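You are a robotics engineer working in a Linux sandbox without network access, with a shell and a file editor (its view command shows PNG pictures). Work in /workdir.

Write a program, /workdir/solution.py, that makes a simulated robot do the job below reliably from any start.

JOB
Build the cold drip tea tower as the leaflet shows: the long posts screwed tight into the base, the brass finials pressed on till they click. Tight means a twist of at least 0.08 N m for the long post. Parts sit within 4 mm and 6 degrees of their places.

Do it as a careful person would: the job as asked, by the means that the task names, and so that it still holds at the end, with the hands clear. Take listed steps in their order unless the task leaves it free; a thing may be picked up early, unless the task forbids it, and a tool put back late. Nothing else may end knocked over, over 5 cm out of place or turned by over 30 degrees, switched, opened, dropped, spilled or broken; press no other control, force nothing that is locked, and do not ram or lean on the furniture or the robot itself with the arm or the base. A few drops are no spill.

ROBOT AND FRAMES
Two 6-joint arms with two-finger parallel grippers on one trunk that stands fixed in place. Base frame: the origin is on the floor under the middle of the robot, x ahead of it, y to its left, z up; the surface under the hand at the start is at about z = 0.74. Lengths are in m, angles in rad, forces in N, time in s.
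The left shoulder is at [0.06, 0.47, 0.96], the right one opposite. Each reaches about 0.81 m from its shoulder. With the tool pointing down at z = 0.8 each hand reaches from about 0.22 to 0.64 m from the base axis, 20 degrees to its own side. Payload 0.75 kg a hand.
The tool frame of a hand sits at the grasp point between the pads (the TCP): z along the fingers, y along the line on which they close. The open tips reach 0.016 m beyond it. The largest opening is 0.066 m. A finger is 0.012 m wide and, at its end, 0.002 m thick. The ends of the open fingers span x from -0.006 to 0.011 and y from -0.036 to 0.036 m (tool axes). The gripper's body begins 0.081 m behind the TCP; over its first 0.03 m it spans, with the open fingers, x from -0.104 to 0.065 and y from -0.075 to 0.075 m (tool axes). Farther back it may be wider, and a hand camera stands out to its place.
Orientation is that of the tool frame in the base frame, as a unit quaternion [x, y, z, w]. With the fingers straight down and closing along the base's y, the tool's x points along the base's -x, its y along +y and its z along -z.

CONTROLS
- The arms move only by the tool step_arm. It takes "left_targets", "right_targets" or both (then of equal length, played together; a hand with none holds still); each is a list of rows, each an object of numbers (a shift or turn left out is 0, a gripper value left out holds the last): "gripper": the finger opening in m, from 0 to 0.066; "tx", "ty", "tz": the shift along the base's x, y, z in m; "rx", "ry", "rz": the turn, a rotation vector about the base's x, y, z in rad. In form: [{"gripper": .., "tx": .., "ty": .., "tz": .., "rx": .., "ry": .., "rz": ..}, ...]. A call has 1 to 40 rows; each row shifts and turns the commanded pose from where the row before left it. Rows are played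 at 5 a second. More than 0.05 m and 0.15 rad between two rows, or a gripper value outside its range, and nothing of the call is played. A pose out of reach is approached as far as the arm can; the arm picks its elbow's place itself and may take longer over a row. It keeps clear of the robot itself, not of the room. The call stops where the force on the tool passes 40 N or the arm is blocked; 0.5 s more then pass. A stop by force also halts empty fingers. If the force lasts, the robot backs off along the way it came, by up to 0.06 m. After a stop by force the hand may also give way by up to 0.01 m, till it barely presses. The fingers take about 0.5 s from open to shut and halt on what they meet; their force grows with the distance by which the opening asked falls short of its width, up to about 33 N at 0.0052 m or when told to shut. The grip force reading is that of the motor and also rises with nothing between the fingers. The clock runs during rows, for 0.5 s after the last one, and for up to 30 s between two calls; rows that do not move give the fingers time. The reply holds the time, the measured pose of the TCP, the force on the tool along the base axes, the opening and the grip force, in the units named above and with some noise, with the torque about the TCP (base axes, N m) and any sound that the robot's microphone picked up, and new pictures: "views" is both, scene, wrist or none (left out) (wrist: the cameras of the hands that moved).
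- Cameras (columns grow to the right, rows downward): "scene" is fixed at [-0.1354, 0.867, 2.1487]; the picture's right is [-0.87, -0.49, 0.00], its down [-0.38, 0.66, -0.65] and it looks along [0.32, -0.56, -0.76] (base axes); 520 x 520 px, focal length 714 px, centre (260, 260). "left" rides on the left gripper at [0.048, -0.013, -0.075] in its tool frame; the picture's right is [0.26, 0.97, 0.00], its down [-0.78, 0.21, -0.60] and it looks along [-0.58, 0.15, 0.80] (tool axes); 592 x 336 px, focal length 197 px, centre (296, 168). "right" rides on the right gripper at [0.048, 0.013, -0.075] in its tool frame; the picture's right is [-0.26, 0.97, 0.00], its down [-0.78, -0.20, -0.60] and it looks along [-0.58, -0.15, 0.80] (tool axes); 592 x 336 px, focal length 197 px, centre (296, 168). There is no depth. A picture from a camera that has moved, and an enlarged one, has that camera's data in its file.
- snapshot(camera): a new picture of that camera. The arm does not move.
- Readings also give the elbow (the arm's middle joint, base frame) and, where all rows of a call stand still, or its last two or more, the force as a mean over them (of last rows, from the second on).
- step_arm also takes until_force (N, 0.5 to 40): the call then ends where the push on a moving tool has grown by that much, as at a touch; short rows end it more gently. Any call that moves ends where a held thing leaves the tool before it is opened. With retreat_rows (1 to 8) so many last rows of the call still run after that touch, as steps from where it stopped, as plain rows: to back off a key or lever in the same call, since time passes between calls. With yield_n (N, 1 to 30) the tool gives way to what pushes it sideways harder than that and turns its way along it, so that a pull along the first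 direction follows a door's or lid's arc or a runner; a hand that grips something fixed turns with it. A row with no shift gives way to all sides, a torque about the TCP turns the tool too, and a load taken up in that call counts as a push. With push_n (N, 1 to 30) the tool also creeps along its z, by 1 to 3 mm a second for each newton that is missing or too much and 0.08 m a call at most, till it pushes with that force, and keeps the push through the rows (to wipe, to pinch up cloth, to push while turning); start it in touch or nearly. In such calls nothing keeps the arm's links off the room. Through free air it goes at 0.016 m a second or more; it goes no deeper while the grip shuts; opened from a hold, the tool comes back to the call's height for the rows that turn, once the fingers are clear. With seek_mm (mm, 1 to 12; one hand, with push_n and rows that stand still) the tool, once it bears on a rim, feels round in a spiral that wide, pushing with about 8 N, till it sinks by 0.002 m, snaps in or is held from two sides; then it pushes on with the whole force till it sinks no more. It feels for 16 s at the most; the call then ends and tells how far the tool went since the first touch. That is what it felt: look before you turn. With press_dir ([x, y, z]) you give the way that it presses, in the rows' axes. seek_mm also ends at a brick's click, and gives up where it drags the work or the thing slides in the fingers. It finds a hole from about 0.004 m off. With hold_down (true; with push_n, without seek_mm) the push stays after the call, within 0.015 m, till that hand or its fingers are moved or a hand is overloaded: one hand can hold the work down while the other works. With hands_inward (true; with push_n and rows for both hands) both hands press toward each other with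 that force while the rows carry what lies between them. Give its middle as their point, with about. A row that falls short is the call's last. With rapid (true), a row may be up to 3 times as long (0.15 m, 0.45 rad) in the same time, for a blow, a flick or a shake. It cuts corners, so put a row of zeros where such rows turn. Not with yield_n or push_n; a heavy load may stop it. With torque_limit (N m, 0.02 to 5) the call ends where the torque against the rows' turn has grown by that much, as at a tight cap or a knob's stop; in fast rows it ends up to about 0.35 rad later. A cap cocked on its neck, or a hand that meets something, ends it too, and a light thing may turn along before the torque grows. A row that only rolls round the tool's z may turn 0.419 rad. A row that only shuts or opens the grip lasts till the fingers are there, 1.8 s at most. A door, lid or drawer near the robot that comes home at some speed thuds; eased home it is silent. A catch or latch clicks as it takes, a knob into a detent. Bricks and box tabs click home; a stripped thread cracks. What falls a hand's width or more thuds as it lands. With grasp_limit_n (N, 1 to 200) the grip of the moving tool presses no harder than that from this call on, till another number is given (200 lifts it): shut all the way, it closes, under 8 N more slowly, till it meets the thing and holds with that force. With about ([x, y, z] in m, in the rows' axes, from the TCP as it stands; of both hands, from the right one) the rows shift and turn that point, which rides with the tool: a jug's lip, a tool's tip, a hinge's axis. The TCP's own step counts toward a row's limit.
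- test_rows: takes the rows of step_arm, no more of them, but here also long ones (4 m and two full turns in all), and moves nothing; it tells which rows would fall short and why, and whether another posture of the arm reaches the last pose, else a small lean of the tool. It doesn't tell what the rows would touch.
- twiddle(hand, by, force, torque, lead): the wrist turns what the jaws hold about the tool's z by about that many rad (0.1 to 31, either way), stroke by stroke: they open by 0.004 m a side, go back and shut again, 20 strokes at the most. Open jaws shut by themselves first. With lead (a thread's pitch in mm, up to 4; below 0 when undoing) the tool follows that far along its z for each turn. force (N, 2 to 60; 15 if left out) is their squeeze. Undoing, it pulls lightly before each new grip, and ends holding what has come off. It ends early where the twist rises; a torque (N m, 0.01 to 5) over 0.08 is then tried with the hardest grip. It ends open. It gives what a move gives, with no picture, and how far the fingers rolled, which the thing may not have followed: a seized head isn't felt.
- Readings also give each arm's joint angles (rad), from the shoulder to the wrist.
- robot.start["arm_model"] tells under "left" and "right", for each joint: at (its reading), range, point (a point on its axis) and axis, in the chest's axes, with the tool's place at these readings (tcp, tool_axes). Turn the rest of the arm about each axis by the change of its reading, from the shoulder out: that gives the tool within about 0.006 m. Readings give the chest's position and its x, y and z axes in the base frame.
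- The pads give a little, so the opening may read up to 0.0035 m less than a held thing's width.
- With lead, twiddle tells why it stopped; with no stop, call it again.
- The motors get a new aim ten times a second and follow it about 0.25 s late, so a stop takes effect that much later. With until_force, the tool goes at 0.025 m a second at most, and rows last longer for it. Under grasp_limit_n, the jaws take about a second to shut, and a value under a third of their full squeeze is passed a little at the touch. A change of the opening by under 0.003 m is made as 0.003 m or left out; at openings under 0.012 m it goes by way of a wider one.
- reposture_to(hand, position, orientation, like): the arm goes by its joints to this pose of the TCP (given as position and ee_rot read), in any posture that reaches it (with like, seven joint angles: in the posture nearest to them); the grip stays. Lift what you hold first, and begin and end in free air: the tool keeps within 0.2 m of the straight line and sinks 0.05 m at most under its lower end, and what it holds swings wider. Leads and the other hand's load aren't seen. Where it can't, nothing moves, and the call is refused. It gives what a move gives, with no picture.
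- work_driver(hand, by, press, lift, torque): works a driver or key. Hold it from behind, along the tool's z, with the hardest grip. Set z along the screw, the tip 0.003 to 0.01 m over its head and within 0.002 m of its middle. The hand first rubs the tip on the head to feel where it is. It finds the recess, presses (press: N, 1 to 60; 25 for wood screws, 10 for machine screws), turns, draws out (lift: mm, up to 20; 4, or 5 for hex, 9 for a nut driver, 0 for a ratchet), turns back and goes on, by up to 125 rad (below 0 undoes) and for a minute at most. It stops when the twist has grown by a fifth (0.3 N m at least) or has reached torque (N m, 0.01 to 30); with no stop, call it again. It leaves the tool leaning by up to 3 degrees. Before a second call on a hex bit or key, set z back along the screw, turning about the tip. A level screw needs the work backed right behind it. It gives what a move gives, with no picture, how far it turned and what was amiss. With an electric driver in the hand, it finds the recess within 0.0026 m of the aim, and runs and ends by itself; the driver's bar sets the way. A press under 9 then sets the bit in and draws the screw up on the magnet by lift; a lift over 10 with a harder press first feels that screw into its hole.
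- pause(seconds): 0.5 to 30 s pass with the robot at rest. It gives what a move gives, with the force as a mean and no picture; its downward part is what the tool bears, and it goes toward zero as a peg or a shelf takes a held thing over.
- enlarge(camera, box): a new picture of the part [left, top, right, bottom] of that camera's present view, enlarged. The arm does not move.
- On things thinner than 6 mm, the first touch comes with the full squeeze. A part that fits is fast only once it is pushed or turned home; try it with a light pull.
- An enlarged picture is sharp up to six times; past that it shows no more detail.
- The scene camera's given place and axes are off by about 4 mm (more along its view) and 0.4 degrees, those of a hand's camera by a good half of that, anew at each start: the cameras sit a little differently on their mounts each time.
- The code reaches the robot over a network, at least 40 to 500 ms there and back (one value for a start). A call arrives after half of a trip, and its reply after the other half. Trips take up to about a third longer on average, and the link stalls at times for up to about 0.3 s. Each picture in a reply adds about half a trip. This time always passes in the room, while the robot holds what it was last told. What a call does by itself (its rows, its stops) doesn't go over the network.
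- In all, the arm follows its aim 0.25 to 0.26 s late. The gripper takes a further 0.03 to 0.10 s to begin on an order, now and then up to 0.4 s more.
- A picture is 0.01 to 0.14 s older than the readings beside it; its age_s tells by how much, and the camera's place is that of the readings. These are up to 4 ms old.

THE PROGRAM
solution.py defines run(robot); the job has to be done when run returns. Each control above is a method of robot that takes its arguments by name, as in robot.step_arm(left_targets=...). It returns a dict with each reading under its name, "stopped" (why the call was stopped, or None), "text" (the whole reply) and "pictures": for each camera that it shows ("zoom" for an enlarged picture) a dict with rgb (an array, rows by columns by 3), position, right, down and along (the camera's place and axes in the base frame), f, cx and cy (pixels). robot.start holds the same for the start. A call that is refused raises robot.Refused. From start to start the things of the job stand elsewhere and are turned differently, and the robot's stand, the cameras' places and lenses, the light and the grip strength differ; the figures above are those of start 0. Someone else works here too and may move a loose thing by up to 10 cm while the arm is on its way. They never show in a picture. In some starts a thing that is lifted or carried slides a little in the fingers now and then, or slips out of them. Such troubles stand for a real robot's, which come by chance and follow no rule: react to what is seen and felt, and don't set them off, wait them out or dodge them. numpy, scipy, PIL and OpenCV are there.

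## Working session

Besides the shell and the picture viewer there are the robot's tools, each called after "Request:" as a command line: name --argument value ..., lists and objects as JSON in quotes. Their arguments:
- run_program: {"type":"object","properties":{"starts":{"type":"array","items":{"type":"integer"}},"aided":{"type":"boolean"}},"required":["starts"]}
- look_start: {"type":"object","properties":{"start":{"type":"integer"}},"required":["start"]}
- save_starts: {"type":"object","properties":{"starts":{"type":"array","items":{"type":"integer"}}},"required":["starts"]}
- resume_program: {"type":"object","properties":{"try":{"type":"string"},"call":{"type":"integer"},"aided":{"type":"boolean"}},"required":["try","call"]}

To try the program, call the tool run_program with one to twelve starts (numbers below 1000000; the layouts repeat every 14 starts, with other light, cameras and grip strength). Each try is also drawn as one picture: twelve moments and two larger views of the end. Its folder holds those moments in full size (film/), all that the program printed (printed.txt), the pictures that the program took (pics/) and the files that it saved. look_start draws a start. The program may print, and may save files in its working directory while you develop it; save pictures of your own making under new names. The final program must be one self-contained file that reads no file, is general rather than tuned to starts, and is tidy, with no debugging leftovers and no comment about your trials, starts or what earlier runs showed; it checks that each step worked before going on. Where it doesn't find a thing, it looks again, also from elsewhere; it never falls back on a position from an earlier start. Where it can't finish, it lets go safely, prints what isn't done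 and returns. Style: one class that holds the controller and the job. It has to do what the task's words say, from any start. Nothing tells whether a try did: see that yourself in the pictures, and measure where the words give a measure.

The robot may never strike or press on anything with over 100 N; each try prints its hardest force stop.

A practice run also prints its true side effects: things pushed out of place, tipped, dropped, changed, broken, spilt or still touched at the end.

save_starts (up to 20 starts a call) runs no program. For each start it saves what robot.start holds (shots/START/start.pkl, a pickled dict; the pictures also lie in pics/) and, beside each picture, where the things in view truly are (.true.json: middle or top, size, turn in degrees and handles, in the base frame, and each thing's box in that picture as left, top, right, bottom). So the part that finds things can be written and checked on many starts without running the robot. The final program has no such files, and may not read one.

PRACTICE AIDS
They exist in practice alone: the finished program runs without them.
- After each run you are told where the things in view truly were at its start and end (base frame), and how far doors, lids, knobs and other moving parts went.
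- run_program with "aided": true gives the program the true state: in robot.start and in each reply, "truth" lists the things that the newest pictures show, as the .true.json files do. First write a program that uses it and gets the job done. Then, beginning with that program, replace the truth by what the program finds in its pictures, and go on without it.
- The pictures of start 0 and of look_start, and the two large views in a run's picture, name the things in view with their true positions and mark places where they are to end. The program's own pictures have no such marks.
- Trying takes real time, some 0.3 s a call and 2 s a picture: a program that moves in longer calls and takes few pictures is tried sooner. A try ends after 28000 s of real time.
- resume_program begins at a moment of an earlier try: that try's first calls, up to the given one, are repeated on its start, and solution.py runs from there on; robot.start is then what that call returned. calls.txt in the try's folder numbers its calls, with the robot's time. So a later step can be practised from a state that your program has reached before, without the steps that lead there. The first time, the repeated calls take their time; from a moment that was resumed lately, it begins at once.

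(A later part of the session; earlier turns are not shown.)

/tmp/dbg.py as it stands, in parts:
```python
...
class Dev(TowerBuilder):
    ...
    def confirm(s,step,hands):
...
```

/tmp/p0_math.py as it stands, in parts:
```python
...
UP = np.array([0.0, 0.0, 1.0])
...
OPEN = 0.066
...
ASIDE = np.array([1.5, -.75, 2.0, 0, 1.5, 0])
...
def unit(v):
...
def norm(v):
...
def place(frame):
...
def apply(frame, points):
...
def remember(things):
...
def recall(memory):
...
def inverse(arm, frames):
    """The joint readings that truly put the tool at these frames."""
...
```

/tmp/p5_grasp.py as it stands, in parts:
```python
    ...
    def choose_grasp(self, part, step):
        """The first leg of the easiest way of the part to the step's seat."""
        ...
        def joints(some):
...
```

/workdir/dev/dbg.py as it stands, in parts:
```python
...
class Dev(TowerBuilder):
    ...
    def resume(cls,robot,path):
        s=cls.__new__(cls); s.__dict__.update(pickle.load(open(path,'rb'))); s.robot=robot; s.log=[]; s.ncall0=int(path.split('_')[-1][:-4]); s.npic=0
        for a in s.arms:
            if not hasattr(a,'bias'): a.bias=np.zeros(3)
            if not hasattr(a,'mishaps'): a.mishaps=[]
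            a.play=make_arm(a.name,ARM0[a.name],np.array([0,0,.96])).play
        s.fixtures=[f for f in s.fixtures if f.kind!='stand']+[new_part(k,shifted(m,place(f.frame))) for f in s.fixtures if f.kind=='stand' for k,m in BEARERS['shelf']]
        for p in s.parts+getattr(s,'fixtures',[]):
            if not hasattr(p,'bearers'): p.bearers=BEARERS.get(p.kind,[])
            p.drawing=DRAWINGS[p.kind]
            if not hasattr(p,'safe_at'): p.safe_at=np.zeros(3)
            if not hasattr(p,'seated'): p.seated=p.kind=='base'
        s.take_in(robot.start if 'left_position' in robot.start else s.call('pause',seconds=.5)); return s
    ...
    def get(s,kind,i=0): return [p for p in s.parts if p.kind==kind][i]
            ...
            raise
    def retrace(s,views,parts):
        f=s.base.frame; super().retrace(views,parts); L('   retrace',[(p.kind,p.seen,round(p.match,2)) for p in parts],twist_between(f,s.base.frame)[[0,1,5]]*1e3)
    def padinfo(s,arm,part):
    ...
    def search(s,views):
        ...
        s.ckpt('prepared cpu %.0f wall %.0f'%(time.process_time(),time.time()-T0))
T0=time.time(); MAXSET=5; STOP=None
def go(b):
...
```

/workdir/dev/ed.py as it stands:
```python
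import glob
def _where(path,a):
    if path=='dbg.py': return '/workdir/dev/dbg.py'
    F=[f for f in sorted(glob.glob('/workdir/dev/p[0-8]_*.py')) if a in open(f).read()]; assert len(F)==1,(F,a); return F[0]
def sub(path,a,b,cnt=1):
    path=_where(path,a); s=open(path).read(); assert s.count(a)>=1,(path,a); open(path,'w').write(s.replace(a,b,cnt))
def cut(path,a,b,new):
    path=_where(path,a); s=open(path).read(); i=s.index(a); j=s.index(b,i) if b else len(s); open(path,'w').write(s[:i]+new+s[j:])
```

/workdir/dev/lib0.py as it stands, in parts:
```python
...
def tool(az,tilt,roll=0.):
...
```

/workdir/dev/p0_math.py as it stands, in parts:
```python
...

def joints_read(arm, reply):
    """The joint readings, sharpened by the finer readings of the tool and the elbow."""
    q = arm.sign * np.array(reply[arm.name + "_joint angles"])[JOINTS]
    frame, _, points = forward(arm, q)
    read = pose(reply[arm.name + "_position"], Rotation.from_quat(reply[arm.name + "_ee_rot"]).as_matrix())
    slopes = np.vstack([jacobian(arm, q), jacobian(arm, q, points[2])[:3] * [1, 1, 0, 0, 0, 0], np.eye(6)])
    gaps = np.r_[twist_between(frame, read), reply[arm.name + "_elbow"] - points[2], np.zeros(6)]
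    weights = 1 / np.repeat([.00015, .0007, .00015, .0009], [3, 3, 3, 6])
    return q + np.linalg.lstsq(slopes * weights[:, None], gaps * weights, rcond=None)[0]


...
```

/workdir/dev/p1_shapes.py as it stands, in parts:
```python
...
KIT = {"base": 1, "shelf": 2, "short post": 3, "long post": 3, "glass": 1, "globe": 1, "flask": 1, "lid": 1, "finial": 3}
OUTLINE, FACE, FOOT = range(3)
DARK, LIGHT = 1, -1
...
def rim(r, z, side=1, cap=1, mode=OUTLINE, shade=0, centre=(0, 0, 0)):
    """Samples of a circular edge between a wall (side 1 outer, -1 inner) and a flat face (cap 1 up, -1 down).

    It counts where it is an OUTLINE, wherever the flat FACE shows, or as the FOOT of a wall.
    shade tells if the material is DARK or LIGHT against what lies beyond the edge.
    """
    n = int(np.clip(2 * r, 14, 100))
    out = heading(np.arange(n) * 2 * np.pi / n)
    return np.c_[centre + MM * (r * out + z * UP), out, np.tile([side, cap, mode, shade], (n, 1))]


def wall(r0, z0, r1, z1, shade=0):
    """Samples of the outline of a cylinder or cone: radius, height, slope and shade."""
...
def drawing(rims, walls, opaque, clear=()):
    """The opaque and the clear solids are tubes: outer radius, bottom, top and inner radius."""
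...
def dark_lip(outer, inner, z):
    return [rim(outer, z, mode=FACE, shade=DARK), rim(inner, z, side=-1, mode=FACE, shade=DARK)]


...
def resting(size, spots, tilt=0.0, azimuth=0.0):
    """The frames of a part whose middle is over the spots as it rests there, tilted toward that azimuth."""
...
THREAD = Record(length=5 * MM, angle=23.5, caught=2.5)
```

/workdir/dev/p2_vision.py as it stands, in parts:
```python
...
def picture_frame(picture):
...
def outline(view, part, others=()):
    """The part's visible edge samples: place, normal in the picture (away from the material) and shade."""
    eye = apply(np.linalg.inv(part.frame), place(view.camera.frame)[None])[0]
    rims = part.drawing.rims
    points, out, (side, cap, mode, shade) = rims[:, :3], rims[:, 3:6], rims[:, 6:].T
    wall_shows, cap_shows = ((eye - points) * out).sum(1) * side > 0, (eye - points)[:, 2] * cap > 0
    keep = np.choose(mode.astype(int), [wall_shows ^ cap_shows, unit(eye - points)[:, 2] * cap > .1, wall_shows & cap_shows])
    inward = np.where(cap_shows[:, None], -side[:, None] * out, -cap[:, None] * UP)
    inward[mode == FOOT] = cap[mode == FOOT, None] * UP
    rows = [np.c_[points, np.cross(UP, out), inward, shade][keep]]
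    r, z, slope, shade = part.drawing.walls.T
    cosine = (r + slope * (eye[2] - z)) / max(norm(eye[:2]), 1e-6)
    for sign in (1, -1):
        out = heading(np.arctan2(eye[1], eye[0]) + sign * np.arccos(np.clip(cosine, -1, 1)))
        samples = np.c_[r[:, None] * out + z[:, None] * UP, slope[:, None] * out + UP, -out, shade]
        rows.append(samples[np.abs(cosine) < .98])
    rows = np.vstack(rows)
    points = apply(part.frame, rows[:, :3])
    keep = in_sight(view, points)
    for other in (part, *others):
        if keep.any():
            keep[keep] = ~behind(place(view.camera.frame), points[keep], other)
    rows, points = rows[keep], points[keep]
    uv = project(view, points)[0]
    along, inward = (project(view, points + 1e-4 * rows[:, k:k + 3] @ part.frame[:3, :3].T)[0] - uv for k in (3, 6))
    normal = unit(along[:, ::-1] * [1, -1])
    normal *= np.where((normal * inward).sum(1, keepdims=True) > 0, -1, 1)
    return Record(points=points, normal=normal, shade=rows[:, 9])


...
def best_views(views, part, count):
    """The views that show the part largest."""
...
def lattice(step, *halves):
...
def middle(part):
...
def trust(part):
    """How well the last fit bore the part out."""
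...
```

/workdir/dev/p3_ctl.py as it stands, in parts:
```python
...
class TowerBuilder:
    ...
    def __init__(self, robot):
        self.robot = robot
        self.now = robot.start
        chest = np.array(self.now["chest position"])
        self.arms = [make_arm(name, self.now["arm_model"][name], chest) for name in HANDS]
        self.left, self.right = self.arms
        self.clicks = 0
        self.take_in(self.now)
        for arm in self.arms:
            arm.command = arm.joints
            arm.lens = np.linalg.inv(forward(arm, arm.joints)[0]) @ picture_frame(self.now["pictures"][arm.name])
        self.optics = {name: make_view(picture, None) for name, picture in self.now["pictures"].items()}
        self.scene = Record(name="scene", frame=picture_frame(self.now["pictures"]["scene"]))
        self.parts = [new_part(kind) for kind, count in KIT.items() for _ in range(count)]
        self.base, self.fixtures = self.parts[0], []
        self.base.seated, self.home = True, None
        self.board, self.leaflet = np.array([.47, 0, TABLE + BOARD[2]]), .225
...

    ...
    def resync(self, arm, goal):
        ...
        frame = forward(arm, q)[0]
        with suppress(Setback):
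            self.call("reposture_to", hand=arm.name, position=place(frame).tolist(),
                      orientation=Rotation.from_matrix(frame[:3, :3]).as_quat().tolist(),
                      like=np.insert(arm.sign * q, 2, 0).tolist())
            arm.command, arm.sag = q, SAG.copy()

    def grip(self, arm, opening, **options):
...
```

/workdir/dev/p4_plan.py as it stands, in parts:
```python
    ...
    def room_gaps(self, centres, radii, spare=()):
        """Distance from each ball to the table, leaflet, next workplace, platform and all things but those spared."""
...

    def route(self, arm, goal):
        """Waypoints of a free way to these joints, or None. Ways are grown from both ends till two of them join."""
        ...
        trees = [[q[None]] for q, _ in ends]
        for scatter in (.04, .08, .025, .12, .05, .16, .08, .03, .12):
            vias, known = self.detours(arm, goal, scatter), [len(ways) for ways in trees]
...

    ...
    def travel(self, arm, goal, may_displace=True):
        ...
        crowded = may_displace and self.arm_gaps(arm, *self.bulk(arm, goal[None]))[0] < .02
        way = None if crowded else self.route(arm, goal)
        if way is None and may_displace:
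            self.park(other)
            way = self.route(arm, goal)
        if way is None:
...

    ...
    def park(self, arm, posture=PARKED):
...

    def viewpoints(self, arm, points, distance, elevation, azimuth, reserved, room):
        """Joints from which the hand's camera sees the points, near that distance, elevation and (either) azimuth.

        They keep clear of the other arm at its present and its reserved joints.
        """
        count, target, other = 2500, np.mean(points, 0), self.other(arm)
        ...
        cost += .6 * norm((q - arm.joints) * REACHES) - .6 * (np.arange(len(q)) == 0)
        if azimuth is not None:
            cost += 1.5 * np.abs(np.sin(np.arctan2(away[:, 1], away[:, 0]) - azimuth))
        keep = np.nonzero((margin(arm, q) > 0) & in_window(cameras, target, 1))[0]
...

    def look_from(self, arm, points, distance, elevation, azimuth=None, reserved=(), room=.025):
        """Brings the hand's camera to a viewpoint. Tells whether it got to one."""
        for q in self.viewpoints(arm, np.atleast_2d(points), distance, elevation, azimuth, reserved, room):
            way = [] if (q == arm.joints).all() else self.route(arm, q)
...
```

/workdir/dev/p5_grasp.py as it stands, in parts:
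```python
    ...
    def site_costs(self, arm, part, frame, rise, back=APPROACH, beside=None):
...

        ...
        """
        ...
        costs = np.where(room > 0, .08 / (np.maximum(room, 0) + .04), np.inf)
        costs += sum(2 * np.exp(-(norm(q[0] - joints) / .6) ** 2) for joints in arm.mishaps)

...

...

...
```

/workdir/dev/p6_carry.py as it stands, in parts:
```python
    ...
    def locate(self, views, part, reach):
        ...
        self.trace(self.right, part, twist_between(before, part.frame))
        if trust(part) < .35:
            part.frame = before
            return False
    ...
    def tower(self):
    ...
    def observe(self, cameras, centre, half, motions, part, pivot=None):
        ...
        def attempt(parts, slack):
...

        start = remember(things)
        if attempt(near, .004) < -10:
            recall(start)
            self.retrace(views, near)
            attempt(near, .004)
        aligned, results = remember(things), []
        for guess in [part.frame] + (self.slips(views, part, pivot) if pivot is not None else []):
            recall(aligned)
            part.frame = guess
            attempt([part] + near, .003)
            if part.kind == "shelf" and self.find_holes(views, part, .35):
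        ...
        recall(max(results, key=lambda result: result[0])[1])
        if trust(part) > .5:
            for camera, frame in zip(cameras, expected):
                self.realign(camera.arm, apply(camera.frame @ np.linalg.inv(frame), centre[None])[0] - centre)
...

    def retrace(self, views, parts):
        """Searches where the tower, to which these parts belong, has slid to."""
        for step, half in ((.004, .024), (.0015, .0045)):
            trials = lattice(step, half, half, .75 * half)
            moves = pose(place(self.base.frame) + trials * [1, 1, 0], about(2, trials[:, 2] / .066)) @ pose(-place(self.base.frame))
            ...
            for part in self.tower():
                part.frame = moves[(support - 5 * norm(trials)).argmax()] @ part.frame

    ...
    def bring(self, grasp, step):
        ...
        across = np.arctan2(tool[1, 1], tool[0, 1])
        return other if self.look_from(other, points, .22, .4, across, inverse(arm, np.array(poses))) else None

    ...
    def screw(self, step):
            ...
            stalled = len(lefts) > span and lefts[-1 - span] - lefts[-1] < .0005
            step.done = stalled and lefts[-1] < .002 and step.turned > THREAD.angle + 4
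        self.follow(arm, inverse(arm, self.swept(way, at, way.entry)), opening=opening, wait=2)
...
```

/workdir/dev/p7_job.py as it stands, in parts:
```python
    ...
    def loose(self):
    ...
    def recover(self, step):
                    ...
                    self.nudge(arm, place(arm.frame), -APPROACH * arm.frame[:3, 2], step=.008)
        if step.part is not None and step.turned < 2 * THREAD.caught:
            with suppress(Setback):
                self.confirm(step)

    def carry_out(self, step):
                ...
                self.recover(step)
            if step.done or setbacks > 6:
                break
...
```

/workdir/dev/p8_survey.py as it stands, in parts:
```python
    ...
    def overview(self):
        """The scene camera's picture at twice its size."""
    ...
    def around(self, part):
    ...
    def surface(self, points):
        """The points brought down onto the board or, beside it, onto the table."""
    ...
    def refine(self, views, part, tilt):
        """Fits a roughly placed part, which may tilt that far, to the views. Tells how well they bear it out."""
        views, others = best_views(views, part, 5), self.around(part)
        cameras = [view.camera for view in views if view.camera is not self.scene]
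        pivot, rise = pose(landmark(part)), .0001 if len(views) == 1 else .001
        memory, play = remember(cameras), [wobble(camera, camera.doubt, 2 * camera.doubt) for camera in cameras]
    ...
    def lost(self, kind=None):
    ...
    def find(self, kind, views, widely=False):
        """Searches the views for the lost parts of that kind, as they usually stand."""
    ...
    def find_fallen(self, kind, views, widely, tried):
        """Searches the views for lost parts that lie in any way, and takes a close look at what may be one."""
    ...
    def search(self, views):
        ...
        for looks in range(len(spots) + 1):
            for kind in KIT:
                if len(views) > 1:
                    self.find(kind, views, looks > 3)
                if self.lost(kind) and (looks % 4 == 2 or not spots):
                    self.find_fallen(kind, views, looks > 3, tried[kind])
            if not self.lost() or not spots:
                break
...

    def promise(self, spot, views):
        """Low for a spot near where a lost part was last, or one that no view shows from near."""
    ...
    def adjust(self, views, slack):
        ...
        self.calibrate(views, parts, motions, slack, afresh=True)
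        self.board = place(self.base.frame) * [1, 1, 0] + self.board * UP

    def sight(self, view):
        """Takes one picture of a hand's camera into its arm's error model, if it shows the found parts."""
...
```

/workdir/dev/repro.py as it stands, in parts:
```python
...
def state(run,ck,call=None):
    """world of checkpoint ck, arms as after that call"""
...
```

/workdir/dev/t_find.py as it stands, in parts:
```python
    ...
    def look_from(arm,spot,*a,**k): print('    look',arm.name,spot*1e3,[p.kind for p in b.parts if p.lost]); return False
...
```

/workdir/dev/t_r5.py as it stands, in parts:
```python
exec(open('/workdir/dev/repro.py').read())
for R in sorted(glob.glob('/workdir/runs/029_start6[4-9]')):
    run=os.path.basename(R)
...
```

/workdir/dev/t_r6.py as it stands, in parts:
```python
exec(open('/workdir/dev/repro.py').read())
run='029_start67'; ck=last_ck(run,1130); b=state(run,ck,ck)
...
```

View /tmp/m.png

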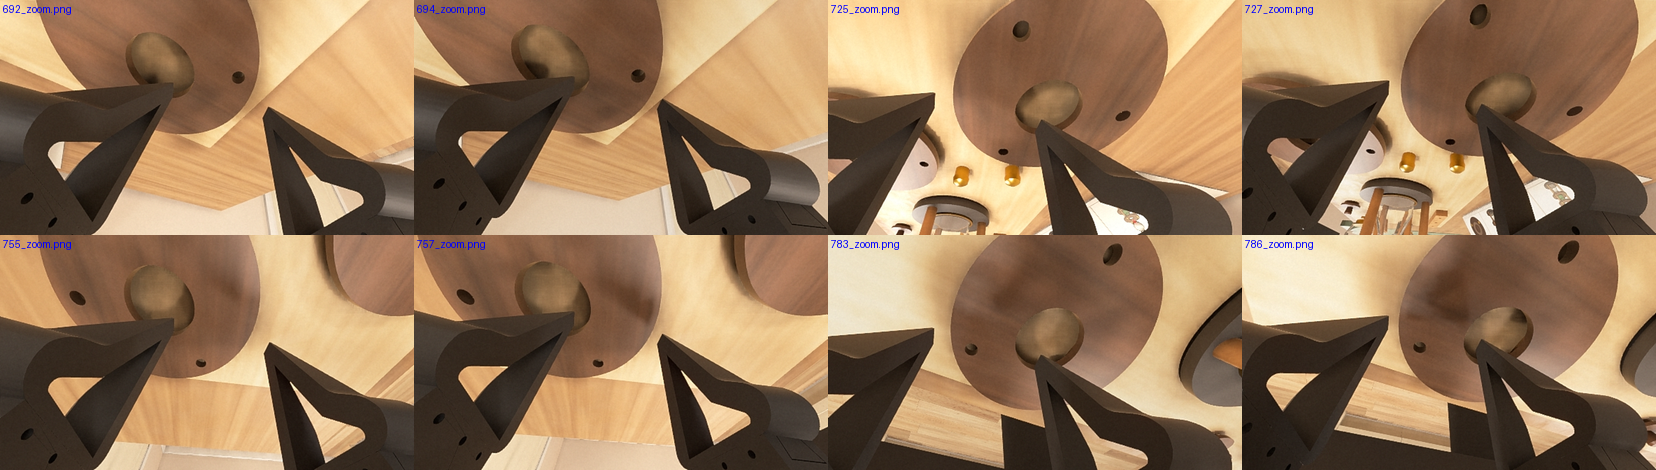

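```bash
cd /workdir; grep -l "SETBACK 965" runs/*/log.txt; f=$(grep -l "SETBACK 965" runs/*/log.txt|head -1); grep -B6 -A10 "SETBACK 965" $f | cut -c1-170; python3 dev/a12.py $(dirname $f) 961 966 | cut -c1-170; grep -h "plan shelf" runs/02[89]*/log.txt | cut -c1-100
```

```text
runs/029_start63/log.txt
CKPT 947 short post True cpu 120 wall 1870 mem 332 t 1492.0
== plan shelf : shelf [386.2 267.6 761.5] left cost 2.0 tilt 0.24>0.24 cpu 1.8 t1492 final
   952 t1503 shelf 86 0.74 [-0.4 -0.3  0.5 -0.1 -0.7  0.2] F [2.6 2.3 0. ] w34.3
   955 t1506 shelf 75 0.69 [-0.1 -0.4 -0.1  1.1  0.6 -2.7] F [ 1.   1.6 -0.8] w34.3
   960 t1512 shelf 75 0.69 [  1.1  -0.3   2.3  14.5  26.7 -14.4] F [ 0.1 -0.3  1.1] w65.5
  [965 step_arm] stopped in row 7 (left hand): the held thing left the tool; the commanded pose is now the measured one ['stopped in row 7 (left hand): the held thing lef
!! SETBACK 965 t1525 shelf the left arm was stopped in row 7 (left hand): the held thing left the tool; the commanded pose is now the measured one
!  search 980 t1546 ['shelf']
   found shelf (array([402.1, 272.4, 766.1]), array([  -0.4,    0. , 1000. ])) 983 t1553
== plan shelf : shelf [402.1 272.4 761.1] left cost 2.0 tilt 0.32>0.32 cpu 1.9 t1553 final
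   987 t1564 shelf 100 0.90 [ 0.4 -1.2  0.7 -2.1 -0.6 -1.1] F [ 0.4  0.5 -0.2] w66.0
   989 t1566 shelf 91 0.89 [-0.1  0.1  0.1 -0.4  1.1 -0.7] F [ 0.2  0.1 -0.5] w66.0
   991 t1569 shelf 91 0.89 [ 0.1  0.1 -0.1 10.9  9.4  7.5] F [ 1.  -0.9  0.9] w66.0
   1001 t1595 shelf 203 0.89 [ -3.2   1.5 -22.4  -5.6  -6.7 -47.7] F [ 2.  -3.  -0.1] w53.6
   1004 t1597 shelf 202 0.92 [ -0.2   1.  -12.2  -3.1  -4.2   3. ] F [ 4.2 -3.9  1.2] w53.6
   1007 t1599 shelf 199 0.91 [-0.2 -1.7 -4.5 -9.7 -4.3  1.4] F [ 4.3 -4.2  0.1] w53.6
   1010 t1601 shelf 199 0.90 [ 1.1 -0.  -5.2 -1.7 -9.   3. ] F [ 2.2 -1.8 -1.5] w53.6
961 step l 1 {'grasp_limit_n': 200} [0.0] t1513.6 [388.4 311.  776.1] F [0.0, 1.9, 6.0] T [0.09, 0.04, -0.07] w 0.0538 29.5 
962 step l 8 {} [] t1515.8 [392.9 310.4 822.3] F [-0.3, 0.2, -3.4] T [0.0, -0.05, 0.03] w 0.0536 29.5 
963 step r 26 {} [] t1522.0 [ 250.4 -509.1 1135.9] F [0.6, -0.2, 1.0] T [0.03, -0.01, 0.0] w 0.0343 0.0 
964 repo r 0 {} [] t1522.8 [ 251.8 -507.9 1134.7] F [0.2, 1.4, 0.4] T [-0.01, 0.03, 0.0] w 0.0343 0.0 
965 step l 36 {} [] t1525.2 [401.2 280.  937.5] F [-0.6, 0.1, -0.9] T [0.02, -0.04, -0.07] w 0.0 22.7 stopped in row 7 (left hand): the held thing left the tool; the comm
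966 repo l 0 {} [] t1526.3 [401.5 280.3 937.8] F [0.1, 0.0, 0.4] T [0.01, 0.07, -0.02] w 0.0 22.6 
== plan shelf : shelf [518.6 313.8 761.9] left cost 1.5 tilt 0.16>0.16 cpu 4.6 t1231 final
== plan shelf : shelf [338.8 213.9 761.9] left cost 2.1 tilt 0.40>0.40 cpu 2.0 t1607 final
== plan shelf : shelf [572.5 310.4 761.3] left cost 1.7 tilt 0.40>0.40 cpu 3.9 t1325 final
== plan shelf : shelf [391.7 211.9 761.5] left cost 2.1 tilt 0.80>0.80 cpu 2.0 t1579 final
== plan shelf : shelf [386.2 113.7 761.4] right cost 1.9 tilt 0.80>0.80 cpu 3.6 t1041 final
== plan shelf : shelf [565.9 213.9 761. ] left cost 2.2 tilt 0.88>0.88 cpu 1.6 t1286 final
== plan shelf : shelf [519.4 314.2 761.4] left cost 1.5 tilt 0.24>0.24 cpu 4.5 t1115 final
== plan shelf : shelf [339.6 213.7 761.6] left cost 2.1 tilt 0.40>0.40 cpu 2.0 t1374 final
== plan shelf : shelf [573.8 363.7 761. ] left cost 1.5 tilt 0.24>0.24 cpu 3.9 t1149 final
== plan shelf : shelf [393.6 264.1 761.1] left cost 2.0 tilt 0.40>0.40 cpu 1.9 t1394 final
== plan shelf : shelf [338.9 116.6 761.1] right cost 1.8 tilt 0.40>0.40 cpu 4.4 t1000 final
== plan shelf : shelf [518.3 217.2 760.8] left cost 1.9 tilt 0.80>0.80 cpu 2.1 t1231 final
== plan shelf : shelf [514.4 322.4 761.6] left cost 1.5 tilt 0.08>0.08 cpu 4.3 t1275 final
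== plan shelf : shelf [335.4 221.  761.7] left cost 2.0 tilt 0.40>0.40 cpu 2.1 t1557 final
== plan shelf : shelf [575.1 361.2 761.8] left cost 1.6 tilt 0.24>0.24 cpu 3.8 t1051 final
== plan shelf : shelf [394.6 262.  761.9] left cost 2.0 tilt 0.40>0.40 cpu 1.9 t1269 final
== plan shelf : shelf [520.  314.1 761.4] left cost 1.5 tilt 0.24>0.24 cpu 4.6 t1125 final
== plan shelf : shelf [340.1 213.8 761.7] left cost 2.1 tilt 0.40>0.40 cpu 1.8 t1377 final
== plan shelf : shelf [337.2 115.2 761.5] right cost 1.8 tilt 0.40>0.40 cpu 4.7 t1019 final
== plan shelf : shelf [516.8 215.3 761.4] left cost 1.9 tilt 0.80>0.80 cpu 2.0 t1260 final
== plan shelf : shelf [571.4 314.8 761.1] left cost 1.7 tilt 0.40>0.40 cpu 3.3 t1397 final
== plan shelf : shelf [391.7 214.4 761.5] left cost 2.1 tilt 0.80>0.80 cpu 1.7 t1658 final
== plan shelf : shelf [569.4 363.2 761.3] left cost 1.5 tilt 0.16>0.16 cpu 3.6 t1241 final
== plan shelf : shelf [575.3 370.4 762.5] left cost 1.6 tilt 0.16>0.16 cpu 3.7 t1302 final
== plan shelf : shelf [577.2 364.9 758.7] left cost 1.7 tilt 0.00>0.00 cpu 3.8 t1356 final
== plan shelf : shelf [389.7 262.9 761.3] left cost 1.8 tilt 0.00>0.00 cpu 4.0 t1408 final
== plan shelf : shelf [579.5 366.5 760. ] left cost 1.7 tilt 0.40>0.40 cpu 1.7 t1756 final
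== plan shelf : shelf [564.9 369.2 761.4] left cost 1.5 tilt 0.08>0.08 cpu 3.7 t1260 final
== plan shelf : shelf [386.2 267.6 761.5] left cost 2.0 tilt 0.24>0.24 cpu 1.8 t1492 final
== plan shelf : shelf [402.1 272.4 761.1] left cost 2.0 tilt 0.32>0.32 cpu 1.9 t1553 final
== plan shelf : shelf [567.4 367.3 760.8] left cost 1.5 tilt 0.16>0.16 cpu 3.6 t1218 final
== plan shelf : shelf [387.7 267.1 761. ] left cost 2.0 tilt 0.32>0.32 cpu 1.9 t1465 final
== plan shelf : shelf [340.3 117.9 761.4] right cost 1.8 tilt 0.40>0.40 cpu 4.4 t1094 final
== plan shelf : shelf [519.7 218.4 761.3] left cost 1.9 tilt 0.80>0.80 cpu 2.0 t1356 final
== plan shelf : shelf [515.6 321.5 761.3] left cost 1.5 tilt 0.08>0.08 cpu 3.8 t1760 final
== plan shelf : shelf [336.2 220.5 761.5] left cost 2.1 tilt 0.40>0.40 cpu 1.8 t2009 final
```

```bash
cd /workdir; sed -n 648,656p runs/029_start61/calls.txt | cut -c1-150; cat > solution.py <<'E'
def run(robot):
    def show(r):
        T=[t for t in r.get('truth',[]) if t['name']=='ring shelf' and t['centre'][0]>.5]
        print(r.get('t'),r.get('left_position'),r.get('left_width'),r.get('stopped'),[(t['centre'],t['tilt'],t['foot_top_z']) for t in T])
    show(robot.step_arm(left_targets=[{}],views='both'))
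    for k in range(7):
        r=robot.step_arm(left_targets=[{'tz':.008}],views='both'); show(r)
E
```

```text
648 1261.2 s step_arm
649 1262.3 s step_arm
650 1264.0 s step_arm
651 1266.6 s step_arm
652 1267.7 s reposture_to
653 1268.8 s step_arm
654 1271.2 s step_arm
655 1272.1 s reposture_to
656 1272.4 s enlarge
```

Request:
resume_program --try "029_start61" --call 650 --aided true

```text
start 61: the program ran to its end; ended at 1274 s after 8 calls; force stops 0; side effects: none; picture: runs/031_start61/film.png
truly, at the start (base frame, m): ring shelf middle [0.57, 0.365, 0.767], turned -90.0 degrees; ring shelf middle [0.39, 0.265, 0.767], turned -90.0 degrees; short post middle [0.52, -0.09, 0.802], turned -90.0 degrees; short post middle [0.52, -0.16, 0.802], turned -90.0 degrees; short post middle [0.52, -0.23, 0.802], turned -90.0 degrees; tea flask middle [0.33, 0.047, 0.795], turned -110.0 degrees; leaf glass middle [0.514, -0.321, 0.786], turned -82.0 degrees; water globe middle [0.379, -0.169, 0.813], turned -97.0 degrees; globe lid middle [0.35, -0.067, 0.765], turned -142.0 degrees; long post middle [0.615, -0.09, 0.836], turned 90.0 degrees; brass finial middle [0.664, 0.212, 0.763], turned 111.0 degrees; long post middle [0.615, -0.16, 0.836], turned 90.0 degrees; brass finial middle [0.502, 0.23, 0.763], turned 72.0 degrees; long post middle [0.615, -0.23, 0.836], turned 90.0 degrees; brass finial middle [0.574, 0.247, 0.763], turned -56.0 degrees; tower base middle [0.485, 0.06, 0.761], turned -90.0 degrees
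truly, at the end (base frame, m): ring shelf middle [0.571, 0.376, 0.767], turned -85.0 degrees; ring shelf middle [0.39, 0.265, 0.767], turned -90.0 degrees; short post middle [0.52, -0.09, 0.802], turned -90.0 degrees; short post middle [0.52, -0.16, 0.802], turned -90.0 degrees; short post middle [0.52, -0.23, 0.802], turned -90.0 degrees; tea flask middle [0.485, 0.06, 0.813], turned -139.0 degrees; leaf glass middle [0.514, -0.321, 0.786], turned -82.0 degrees; water globe middle [0.379, -0.169, 0.813], turned -97.0 degrees; globe lid middle [0.35, -0.067, 0.765], turned -142.0 degrees; long post middle [0.551, 0.063, 0.838], turned 149.0 degrees; brass finial middle [0.664, 0.212, 0.763], turned 111.0 degrees; long post middle [0.453, 0.004, 0.838], turned 118.0 degrees; long post middle [0.451, 0.118, 0.838], turned 97.0 degrees; tower base middle [0.485, 0.061, 0.761], turned -89.0 degrees; drip tower board middle [0.485, 0.06, 0.765], turned -90.0 degrees; drip tower leaflet middle [0.828, 0.05, 0.873], turned -97.0 degrees
1265.0 [0.5551, 0.4162, 0.7758] 0.0533 None [([0.57, 0.364, 0.767], 0, [0.762, 0.772])]
1266.1 [0.5531, 0.4171, 0.7783] 0.0533 None [([0.568, 0.365, 0.769], 1, [0.763, 0.775])]
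1267.3 [0.5526, 0.4171, 0.7867] 0.0533 None [([0.568, 0.365, 0.778], 1, [0.772, 0.784])]
1268.5 [0.5508, 0.4175, 0.792] 0.0533 None [([0.566, 0.365, 0.783], 1, [0.776, 0.789])]
1269.7 [0.5497, 0.418, 0.7994] 0.0533 None [([0.565, 0.366, 0.79], 1, [0.783, 0.797])]
1270.9 [0.5495, 0.4191, 0.8079] 0.0533 None [([0.565, 0.367, 0.798], 1, [0.791, 0.806])]
1272.1 [0.5504, 0.4192, 0.8155] 0.0533 None [([0.565, 0.367, 0.806], 1, [0.799, 0.813])]
1273.5 [0.5521, 0.4189, 0.8272] 0.0 stopped in row 1 (left hand): the held thing left the tool; the commanded pose is now the measured one [([0.571, 0.376, 0.767], 0, [0.762, 0.772])]
```

```bash
cd /workdir; grep -H "SETBACK" runs/02[4-9]*/log.txt | sed 's/runs\///; s/\/log.txt:!! SETBACK//' | cut -c1-110 | awk '{k=$1" "$4" "$5" "$6" "$7" "$8" "$9; c[k]++; if(c[k]==1) print}' | head -70
```

```text
024_start0 162 t382 long post the post is not between the fingers
024_start0 194 t456 long post the right arm was stopped in row 7 (right hand): the held thing left the tool; t
024_start0 218 t504 long post the right arm finds no free way
024_start1 190 t447 long post the post is not between the fingers
024_start5 180 t469 long post the post is not between the fingers
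024_start6 284 t671 long post the post is not between the fingers
024_start6 532 t1106 flask the flask does not go in
024_start6 537 t1117 flask the right arm finds no free way
025_start0 229 t521 long post the post does not screw in
025_start12 1097 t2271 globe the globe is not where it was
025_start4 100 t257 long post the right arm finds no free way
025_start4 437 t1055 long post the post does not screw in
025_start4 500 t1206 long post the post is not to be seen
025_start6 422 t909 long post the post does not screw in
025_start6 431 t926 long post the left arm finds no free way
027_start28 103 t270 long post the right arm finds no free way
027_start28 805 t1606 shelf the shelf does not go in
027_start30 662 t1280 glass the glass is not where it was
027_start30 986 t1756 globe the right arm finds no free way
027_start33 475 t1003 long post the right arm finds no free way
027_start33 1107 t2041 lid the lid can't be aimed at its place
027_start33 1145 t2079 lid the lid does not sit in its place
027_start35 987 t1918 finial the finial is not where it was
027_start35 1211 t2475 finial no way is found to bring the finial to its place
027_start37 404 t908 long post the left arm finds no free way
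027_start37 1039 t1861 finial no way is found to bring the finial to its place
028_start43 725 t1434 short post the short post does not sit in its place
028_start44 470 t766 long post reposture_to was refused: it found no way there; nothing moved
028_start45 135 t302 long post the post is not to be seen
028_start46 910 t1514 globe the globe is not where it was
028_start48 936 t1585 globe the globe is not where it was
028_start48 1067 t1981 globe no globe is to be found
028_start48 1185 t2320 globe no way is found to bring the globe to its place
028_start50 116 t270 long post the long post does not sit in its place
028_start50 518 t955 long post the post is not to be seen
028_start51 907 t1544 finial no way is found to bring the finial to its place
028_start51 951 t1666 finial the left arm finds no free way
028_start51 1107 t1877 globe the globe does not go in
028_start51 1132 t1901 globe the globe does not sit in its place
028_start53 942 t1738 finial the finial is not where it was
028_start53 976 t1833 finial no way is found to bring the finial to its place
029_start59 68 t194 long post the lid is not where it was
029_start59 1171 t2072 lid the lid can't be aimed at its place
029_start61 651 t1267 shelf the left arm was stopped in row 8 (left hand): the held thing left the tool; the c
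029_start61 765 t1485 glass the glass is not where it was
029_start63 965 t1525 shelf the left arm was stopped in row 7 (left hand): the held thing left the tool; the c
029_start63 1149 t1768 globe the right arm was stopped in row 7 (right hand): the held thing left the tool; th
029_start66 753 t1446 finial the left arm was stopped in row 5 (left hand): the held thing left the tool; the 
029_start66 818 t1586 finial the finial is not where it was
029_start67 687 t1383 long post the post does not screw in
029_start67 1137 t2126 finial the left arm finds no free way
```

```bash
cd /workdir; mkdir -p dev/old/v9; cp dev/p[0-8]_*.py dev/dbg.py dev/old/v9/; cat > /tmp/fix1.py <<'E'
import sys; sys.path.insert(0,'/workdir/dev')
from ed import *
# 1 scene camera play
sub('','''self.scene = Record(name="scene", frame=picture_frame(self.now["pictures"]["scene"]))''','''self.scene = Record(name="scene", frame=picture_frame(self.now["pictures"]["scene"]), doubt=.005)''')
sub('','''        views, others = best_views(views, part, 5), self.around(part)
        cameras = [view.camera for view in views if view.camera is not self.scene]
''','''        views, others = best_views(views, part, 5), self.around(part)
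        cameras = [view.camera for view in views]
''')
sub('','''        self.board = place(self.base.frame) * [1, 1, 0] + self.board * UP

    def sight''','''        self.board, self.scene.doubt = place(self.base.frame) * [1, 1, 0] + self.board * UP, 0

    def sight''')
# 2 lips
sub('','''OUTLINE, FACE, FOOT = range(3)''','''OUTLINE, FACE, FOOT, LIP = range(4)
# The lip of a glass looks dark only from this elevation on.
STEEP = .3''')
sub('','''    It counts where it is an OUTLINE, wherever the flat FACE shows, or as the FOOT of a wall.''','''    It counts where it is an OUTLINE, wherever the flat FACE shows, as the FOOT of a wall, or as a LIP seen from above.''')
sub('','''return [rim(outer, z, mode=FACE, shade=DARK), rim(inner, z, side=-1, mode=FACE, shade=DARK)]''','''return [rim(outer, z, mode=LIP, shade=DARK), rim(inner, z, side=-1, mode=LIP, shade=DARK)]''')
sub('','''    keep = np.choose(mode.astype(int), [wall_shows ^ cap_shows, unit(eye - points)[:, 2] * cap > .1, wall_shows & cap_shows])''',
'''    elevation = unit(eye - points)[:, 2] * cap
    keep = np.choose(mode.astype(int), [wall_shows ^ cap_shows, elevation > .1, wall_shows & cap_shows, elevation > STEEP - .05])''')
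sub('','''    def viewpoints(self, arm, points, distance, elevation, azimuth, reserved, room):
        """Joints from which the hand's camera sees the points, near that distance, elevation and (either) azimuth.

        They keep clear of the other arm at its present and its reserved joints.
        """''','''    def viewpoints(self, arm, points, distance, elevation, azimuth=None, reserved=(), room=.025, lip=None):
        """Joints from which the hand's camera sees the points, near that distance, elevation and (either) azimuth.

        They keep clear of the other arm at its present and its reserved joints, and look down on the lip of a glass.
        """''')
sub('','''        if azimuth is not None:
            cost += 1.5''','''        cost += arm_dread(arm, q)
        if lip is not None:
            cost += 12 * np.maximum(STEEP + .07 - unit(eyes - lip)[:, 2], 0)
        if azimuth is not None:
            cost += 1.5''')
sub('','''        costs += sum(2 * np.exp(-(norm(q[0] - joints) / .6) ** 2) for joints in arm.mishaps)''','''        costs += arm_dread(arm, q[0])''')
sub('','''def joints_read(arm, reply):''','''def arm_dread(arm, q):
    """A cost for postures like those in which the present step has failed."""
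    return sum(2 * np.exp(-(norm(q - joints) / .6) ** 2) for joints in arm.mishaps)


def joints_read(arm, reply):''')
sub('','''    def look_from(self, arm, points, distance, elevation, azimuth=None, reserved=(), room=.025):
        """Brings the hand's camera to a viewpoint. Tells whether it got to one."""
        for q in self.viewpoints(arm, np.atleast_2d(points), distance, elevation, azimuth, reserved, room):''','''    def look_from(self, arm, points, *wishes, **more):
        """Brings the hand's camera to one of the viewpoints. Tells whether it got to one."""
        for q in self.viewpoints(arm, np.atleast_2d(points), *wishes, **more):''')
sub('','''        return other if self.look_from(other, points, .22, .4, across, inverse(arm, np.array(poses))) else None''',
'''        lip = {"flask": points[-1], "globe": points[-1], "lid": points[0]}.get(step.kind)
        return other if self.look_from(other, points, .22, .4, across, inverse(arm, np.array(poses)), lip=lip) else None''')
# observe
cut('','''        start = remember(things)
        if attempt(near, .004) < -10:''','''        aligned, results''','''        start = remember(things)
        self.tower_shows = attempt(near, .004) > -10
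        if not self.tower_shows:
            recall(start)
            self.retrace(views, near, .024)
            self.tower_shows = attempt(near, .004) > -10
        if not self.tower_shows:
            recall(start)
            near = []
''')
sub('','''        if trust(part) > .5:
            for camera, frame in zip(cameras, expected):''','''        if trust(part) > .5 and self.tower_shows:
            for camera, frame in zip(cameras, expected):''')
sub('','''    def retrace(self, views, parts):
        """Searches where the tower, to which these parts belong, has slid to."""
        for step, half in ((.004, .024), (.0015, .0045)):
            trials = lattice(step, half, half, .75 * half)''','''    def retrace(self, views, parts, reach):
        """Searches within reach where the tower, to which these parts belong, has slid to."""
        for step, half in ((.004, reach), (.0015, .0045)):
            trials = lattice(step, half, half, .65 * half)''')
sub('','''                part.frame = moves[(support - 5 * norm(trials)).argmax()] @ part.frame''','''                part.frame = moves[(support - .12 * norm(trials) / reach).argmax()] @ part.frame''')
sub('','''            if trust(part) < .35:
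                unseen += 1''','''            if trust(part) < .35 or not self.tower_shows:
                unseen += 1''')
sub('','''self.base.seated, self.home = True, None''','''self.base.seated, self.tower_shows, self.home = True, True, None''')
sub('','''        if step.part is not None and step.turned < 2 * THREAD.caught:
            with suppress(Setback):
                self.confirm(step)
''','''        with suppress(Setback):
            if not self.tower_shows:
                self.find_tower()
            if step.part is not None and step.turned < 2 * THREAD.caught:
                self.confirm(step)
''')
sub('','''    def promise(self, spot, views):''','''    def find_tower(self):
        """Searches the scene camera's picture for the tower, which may have been moved far."""
        self.clear_view()
        self.retrace([self.overview()], self.tower(), .11)
        self.tower_shows = True

    def clear_view(self):
        for arm in self.arms:
            self.park(arm, ASIDE)
            if not arm.held:
                self.grip(arm, OPEN)

    def promise(self, spot, views):''')
sub('','''            for arm in self.arms:
                self.park(arm, ASIDE)
                self.grip(arm, OPEN)
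            self.search([self.overview()])''','''            self.clear_view()
            self.search([self.overview()])''')
# 3 close look at parts that have left their places
sub('','''            for kind in KIT:
                if len(views) > 1:
                    self.find(kind, views, looks > 3)
                if self.lost(kind) and (looks % 4 == 2 or not spots):
                    self.find_fallen(kind, views, looks > 3, tried[kind])''','''            for kind in KIT:
                moved = any(part.frame is not None for part in self.lost(kind))
                if not moved:
                    self.find(kind, views, looks > 3)
                if self.lost(kind) and (looks % 4 == 2 or not spots or moved and looks % 2):
                    self.find_fallen(kind, views, looks > 3, tried[kind])''')
# 4 thread, route
sub('','''lefts[-1] < .002 and''','''lefts[-1] < .003 and''')
sub('','''    def route(self, arm, goal):''','''    def route(self, arm, goal, rounds=1):''')
sub('','''for scatter in (.04, .08, .025, .12, .05, .16, .08, .03, .12):''','''for scatter in (.04, .08, .025, .12, .05, .16, .08, .03, .12) * rounds:''')
sub('','''        way = None if crowded else self.route(arm, goal)
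        if way is None and may_displace:
            self.park(other)
            way = self.route(arm, goal)''','''        way = None if crowded else self.route(arm, goal, 1 if may_displace else 4)
        if way is None and may_displace:
            self.park(other)
            way = self.route(arm, goal, 4)''')
sub('','''setbacks > 6''','''setbacks > 8''')
sub('dbg.py','''    def retrace(s,views,parts):
        f=s.base.frame; super().retrace(views,parts);''','''    def retrace(s,views,parts,reach):
        f=s.base.frame; super().retrace(views,parts,reach);''')
sub('dbg.py','MAXSET=5','MAXSET=14')
sub('dbg.py','''        for a in s.arms:
            if not hasattr(a,'bias')''','''        if not hasattr(s.scene,'doubt'): s.scene.doubt=0
        if not hasattr(s,'tower_shows'): s.tower_shows=True
        for a in s.arms:
            if not hasattr(a,'bias')''')
E
python3 /tmp/fix1.py; grep -n "arm_dread" dev/p*.py | wc -l; sed -i 's/arm_dread/dread/' dev/p[0-8]_*.py; sed -i 's|029_start6\[4-9\]|02[89]_start*|' dev/t_r5.py; sed -i 's/        a,_=fit.*/        a=np.zeros(6)/' dev/t_r5.py; python3 dev/t_r5.py | cut -c1-100; python3 dev/t_r6.py | tail -0
```

```text
3
028_start43 ['0.91>0.91 (0)', '0.29>0.29 (0)', '0.26>0.26 (0)', '0.14>0.14 (0)'] calibrated shift [-
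028_start44 ['0.93>0.93 (0)', '0.27>0.27 (0)', '0.27>0.27 (0)', '0.16>0.16 (0)'] calibrated shift [-
028_start45 ['0.93>0.93 (0)', '0.27>0.27 (0)', '0.24>0.24 (0)', '0.25>0.25 (0)'] calibrated shift [-
028_start46 ['0.91>0.91 (0)', '0.26>0.26 (0)', '0.29>0.29 (0)', '0.22>0.22 (0)'] calibrated shift [-
028_start48 ['0.91>0.91 (0)', '0.24>0.24 (0)', '0.25>0.25 (0)', '0.19>0.19 (0)'] calibrated shift [-
028_start50 ['0.93>0.93 (0)', '0.28>0.28 (0)', '0.26>0.26 (0)', '0.27>0.27 (0)'] calibrated shift [-
028_start51 ['0.93>0.93 (0)', '0.26>0.26 (0)', '0.26>0.26 (0)', '0.37>0.37 (0)'] calibrated shift [-
028_start52 ['0.92>0.92 (0)', '0.32>0.32 (0)', '0.25>0.25 (0)', '0.16>0.16 (0)'] calibrated shift [ 
028_start53 ['0.93>0.93 (0)', '0.29>0.29 (0)', '0.29>0.29 (0)', '0.14>0.14 (0)'] calibrated shift [ 
028_start54 ['0.93>0.93 (0)', '0.26>0.26 (0)', '0.30>0.30 (0)', '0.14>0.14 (0)'] calibrated shift [3
029_start48 ['0.91>0.91 (0)', '0.24>0.24 (0)', '0.25>0.25 (0)', '0.19>0.19 (0)'] calibrated shift [-
029_start56 ['0.93>0.93 (0)', '0.27>0.27 (0)', '0.17>0.17 (0)', '0.00>0.00 (0)'] calibrated shift [-
029_start59 ['0.93>0.93 (0)', '0.26>0.26 (0)', '0.26>0.26 (0)', '0.30>0.30 (0)'] calibrated shift [-
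029_start61 ['0.93>0.93 (0)', '0.24>0.24 (0)', '0.25>0.25 (0)', '0.21>0.21 (0)'] calibrated shift [-
029_start63 ['0.90>0.90 (0)', '0.25>0.25 (0)', '0.29>0.29 (0)', '0.19>0.19 (0)'] calibrated shift [ 
029_start64 ['0.93>0.93 (0)', '0.29>0.29 (0)', '0.25>0.25 (0)', '0.31>0.31 (0)'] calibrated shift [-
029_start65 ['0.93>0.93 (0)', '0.26>0.26 (0)', '0.25>0.25 (0)', '0.17>0.17 (0)'] calibrated shift [0
029_start66 ['0.93>0.93 (0)', '0.26>0.26 (0)', '0.25>0.25 (0)', '0.26>0.26 (0)'] calibrated shift [ 
029_start67 ['0.92>0.92 (0)', '0.30>0.30 (0)', '0.32>0.32 (0)', '0.31>0.31 (0)'] calibrated shift [ 
029_start69 ['0.93>0.93 (0)', '0.26>0.26 (0)', '0.25>0.25 (0)', '0.18>0.18 (0)'] calibrated shift [0Exception ignored on flushing sys.stdout:
BrokenPipeError: [Errno 32] Broken pipe
```

```bash
cd /workdir; python3 - <<'E'
import sys; sys.path.insert(0,'/workdir/dev')
from ed import *
sub('','''                if not moved:
                    self.find(''','''                if len(views) > 1 and not moved:
                    self.find(''')
E
cat > dev/t_fall.py <<'E'
exec(open('/workdir/dev/repro.py').read())
kind,tilt=sys.argv[1],float(sys.argv[2]); run=sys.argv[3] if len(sys.argv)>3 else '029_start64'
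cks=sorted(int(f.split('_')[-1][:-4]) for f in glob.glob('/workdir/runs/%s/ck_*.pkl'%run))
for ck in cks:
    b=state(run,ck); step=[s for s in b.steps if not s.done][0]
    if step.kind==kind: break
part=[p for p in b.loose() if p.kind==kind][0]; home=place(part.frame); rng=np.random.default_rng(1); n=0
for _ in range(300):
    spot=b.surface(home+rng.normal(0,.05,3)); part.frame=resting(part.drawing,spot,tilt,rng.uniform(0,6.3)); B=part.drawing.balls
    if b.room_gaps(apply(part.frame,B[:,:3])+.01*UP,B[:,3],[part]).min()<.002: continue
    t=time.time(); g=b.choose_grasp(part,step); T=part.frame@g.tool; T2=g.goal@g.spin@g.tool
    print(kind,tilt,middle(part)*1e3,'az %.1f'%np.arctan2(*part.frame[1::-1,2]),g.arm.name,'cost %.1f'%g.cost,'tilt %.2f>%.2f'%(np.arccos(-T[2,2]),np.arccos(-T2[2,2])),g.final,'h %.0f'%((g.tool[2,3])*1e3),'%.0fs'%(time.time()-t),flush=True); n+=1
    if n==5: break
E
export OMP_NUM_THREADS=1 OPENBLAS_NUM_THREADS=1; nproc; free -g | head -2
(timeout 550 python3 dev/t_fall.py "long post" 1.5708 > /tmp/f1 2>&1 & timeout 550 python3 dev/t_fall.py "short post" 1.5708 > /tmp/f2 2>&1 & timeout 550 python3 dev/t_fall.py lid 2.15 > /tmp/f3 2>&1 & timeout 550 python3 dev/t_fall.py flask 1.8 > /tmp/f4 2>&1 & timeout 550 python3 dev/t_fall.py glass 1.3 > /tmp/f5 2>&1 & timeout 550 python3 dev/t_fall.py glass 1.72 > /tmp/f6 2>&1 & timeout 550 python3 dev/t_fall.py shelf 0 > /tmp/f7 2>&1 & wait); cat /tmp/f[1-7]
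```

```text
1
               total        used        free      shared  buff/cache   available
Mem:               3           0           3           0           0           3
long post 1.5708 [ 477.8 -251.5  759.4] az 1.7 left cost inf tilt 1.57>0.00 True h 74 2s
long post 1.5708 [ 659.1 -158.1  759.4] az 1.7 left cost inf tilt 1.57>0.00 True h 74 2s
long post 1.5708 [ 560.6 -202.1  759.4] az 1.5 left cost inf tilt 1.57>0.00 True h 74 2s
long post 1.5708 [ 648.4 -123.9  759.4] az -1.5 left cost inf tilt 1.57>0.00 True h 74 2s
long post 1.5708 [ 557.1 -152.3  759.4] az 1.8 left cost inf tilt 1.57>0.00 True h 74 2s
short post 1.5708 [535.6 -46.4 759.4] az -0.3 left cost inf tilt 1.57>0.00 True h 61 1s
short post 1.5708 [536.5 -72.7 759.4] az -2.9 left cost inf tilt 1.57>0.00 True h 61 1s
short post 1.5708 [481.5 -95.6 759.4] az 2.9 left cost inf tilt 1.57>0.00 True h 61 1s
short post 1.5708 [ 518.7 -101.2  759.4] az -0.1 left cost inf tilt 1.57>0.00 True h 61 1s
short post 1.5708 [ 382.7 -181.9  759.4] az 1.7 left cost inf tilt 1.57>0.00 True h 61 1s
lid 2.15 [366.9 182.7 770.4] az -0.3 left cost inf tilt 2.15>0.00 True h 36 1s
lid 2.15 [394.9 164.  770.4] az 2.6 left cost 7.8 tilt 0.81>1.41 True h 24 23s
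lid 2.15 [367.8 156.4 770.4] az -2.9 left cost 6.2 tilt 0.86>1.29 True h 25 15s
lid 2.15 [312.8 133.5 770.4] az 2.9 left cost inf tilt 2.15>0.00 True h 36 0s
lid 2.15 [351.6 127.  770.4] az 1.7 left cost 4.1 tilt 0.74>1.41 True h 31 0s
flask 1.8 [351.6  47.5 785.5] az -0.3 left cost 11.9 tilt 0.17>0.89 False h 71 37s
flask 1.8 [352.6  21.1 785.5] az -2.9 left cost 8.1 tilt 0.54>1.29 False h 81 19s
flask 1.8 [297.5  -1.7 775.5] az 2.9 left cost 11.4 tilt 0.51>0.56 False h 77 18s
flask 1.8 [336.3  -8.2 785.5] az 1.7 left cost 7.9 tilt 0.51>1.29 False h 81 17s
flask 1.8 [334.7  -7.4 785.5] az -0.1 left cost 9.8 tilt 0.54>0.88 False h 72 17s
glass 1.3 [ 545.  -272.   785.6] az -0.3 right cost 1.6 tilt 0.74>0.88 True h 60 2s
glass 1.3 [ 572.9 -290.7  785.6] az 2.6 right cost 3.0 tilt 0.52>0.88 True h 54 3s
glass 1.3 [ 545.9 -298.3  785.6] az -2.9 right cost 1.5 tilt 0.52>0.88 True h 60 2s
glass 1.3 [ 490.9 -321.2  785.6] az 2.9 right cost 1.5 tilt 0.52>0.80 True h 60 2s
glass 1.3 [ 529.7 -327.7  785.6] az 1.7 right cost 1.6 tilt 0.30>1.05 True h 60 2s
glass 1.72 [ 545.  -272.   782.1] az -0.3 right cost 5.1 tilt 0.36>1.41 True h 59 2s
glass 1.72 [ 572.9 -290.7  782.1] az 2.6 right cost 6.2 tilt 0.47>1.41 True h 52 28s
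glass 1.72 [ 545.9 -298.3  782.1] az -2.9 right cost 3.9 tilt 0.46>1.29 True h 52 1s
glass 1.72 [ 490.9 -321.2  782.1] az 2.9 right cost 5.0 tilt 0.58>1.17 True h 66 1s
glass 1.72 [ 529.7 -327.7  782.1] az 1.7 right cost 6.8 tilt 0.47>1.41 True h 52 16s
shelf 0.0 [584.6 408.4 755. ] az 0.0 left cost 1.8 tilt 0.48>0.48 True h 21 6s
shelf 0.0 [612.6 389.7 755. ] az 0.0 left cost 1.8 tilt 0.56>0.56 True h 22 4s
shelf 0.0 [585.6 382.  755. ] az 0.0 left cost 1.8 tilt 0.56>0.56 True h 22 4s
shelf 0.0 [530.5 359.2 755. ] az 0.0 left cost 1.8 tilt 0.56>0.56 True h 22 3s
shelf 0.0 [569.3 352.7 755. ] az 0.0 left cost 1.8 tilt 0.48>0.48 True h 21 3s
```

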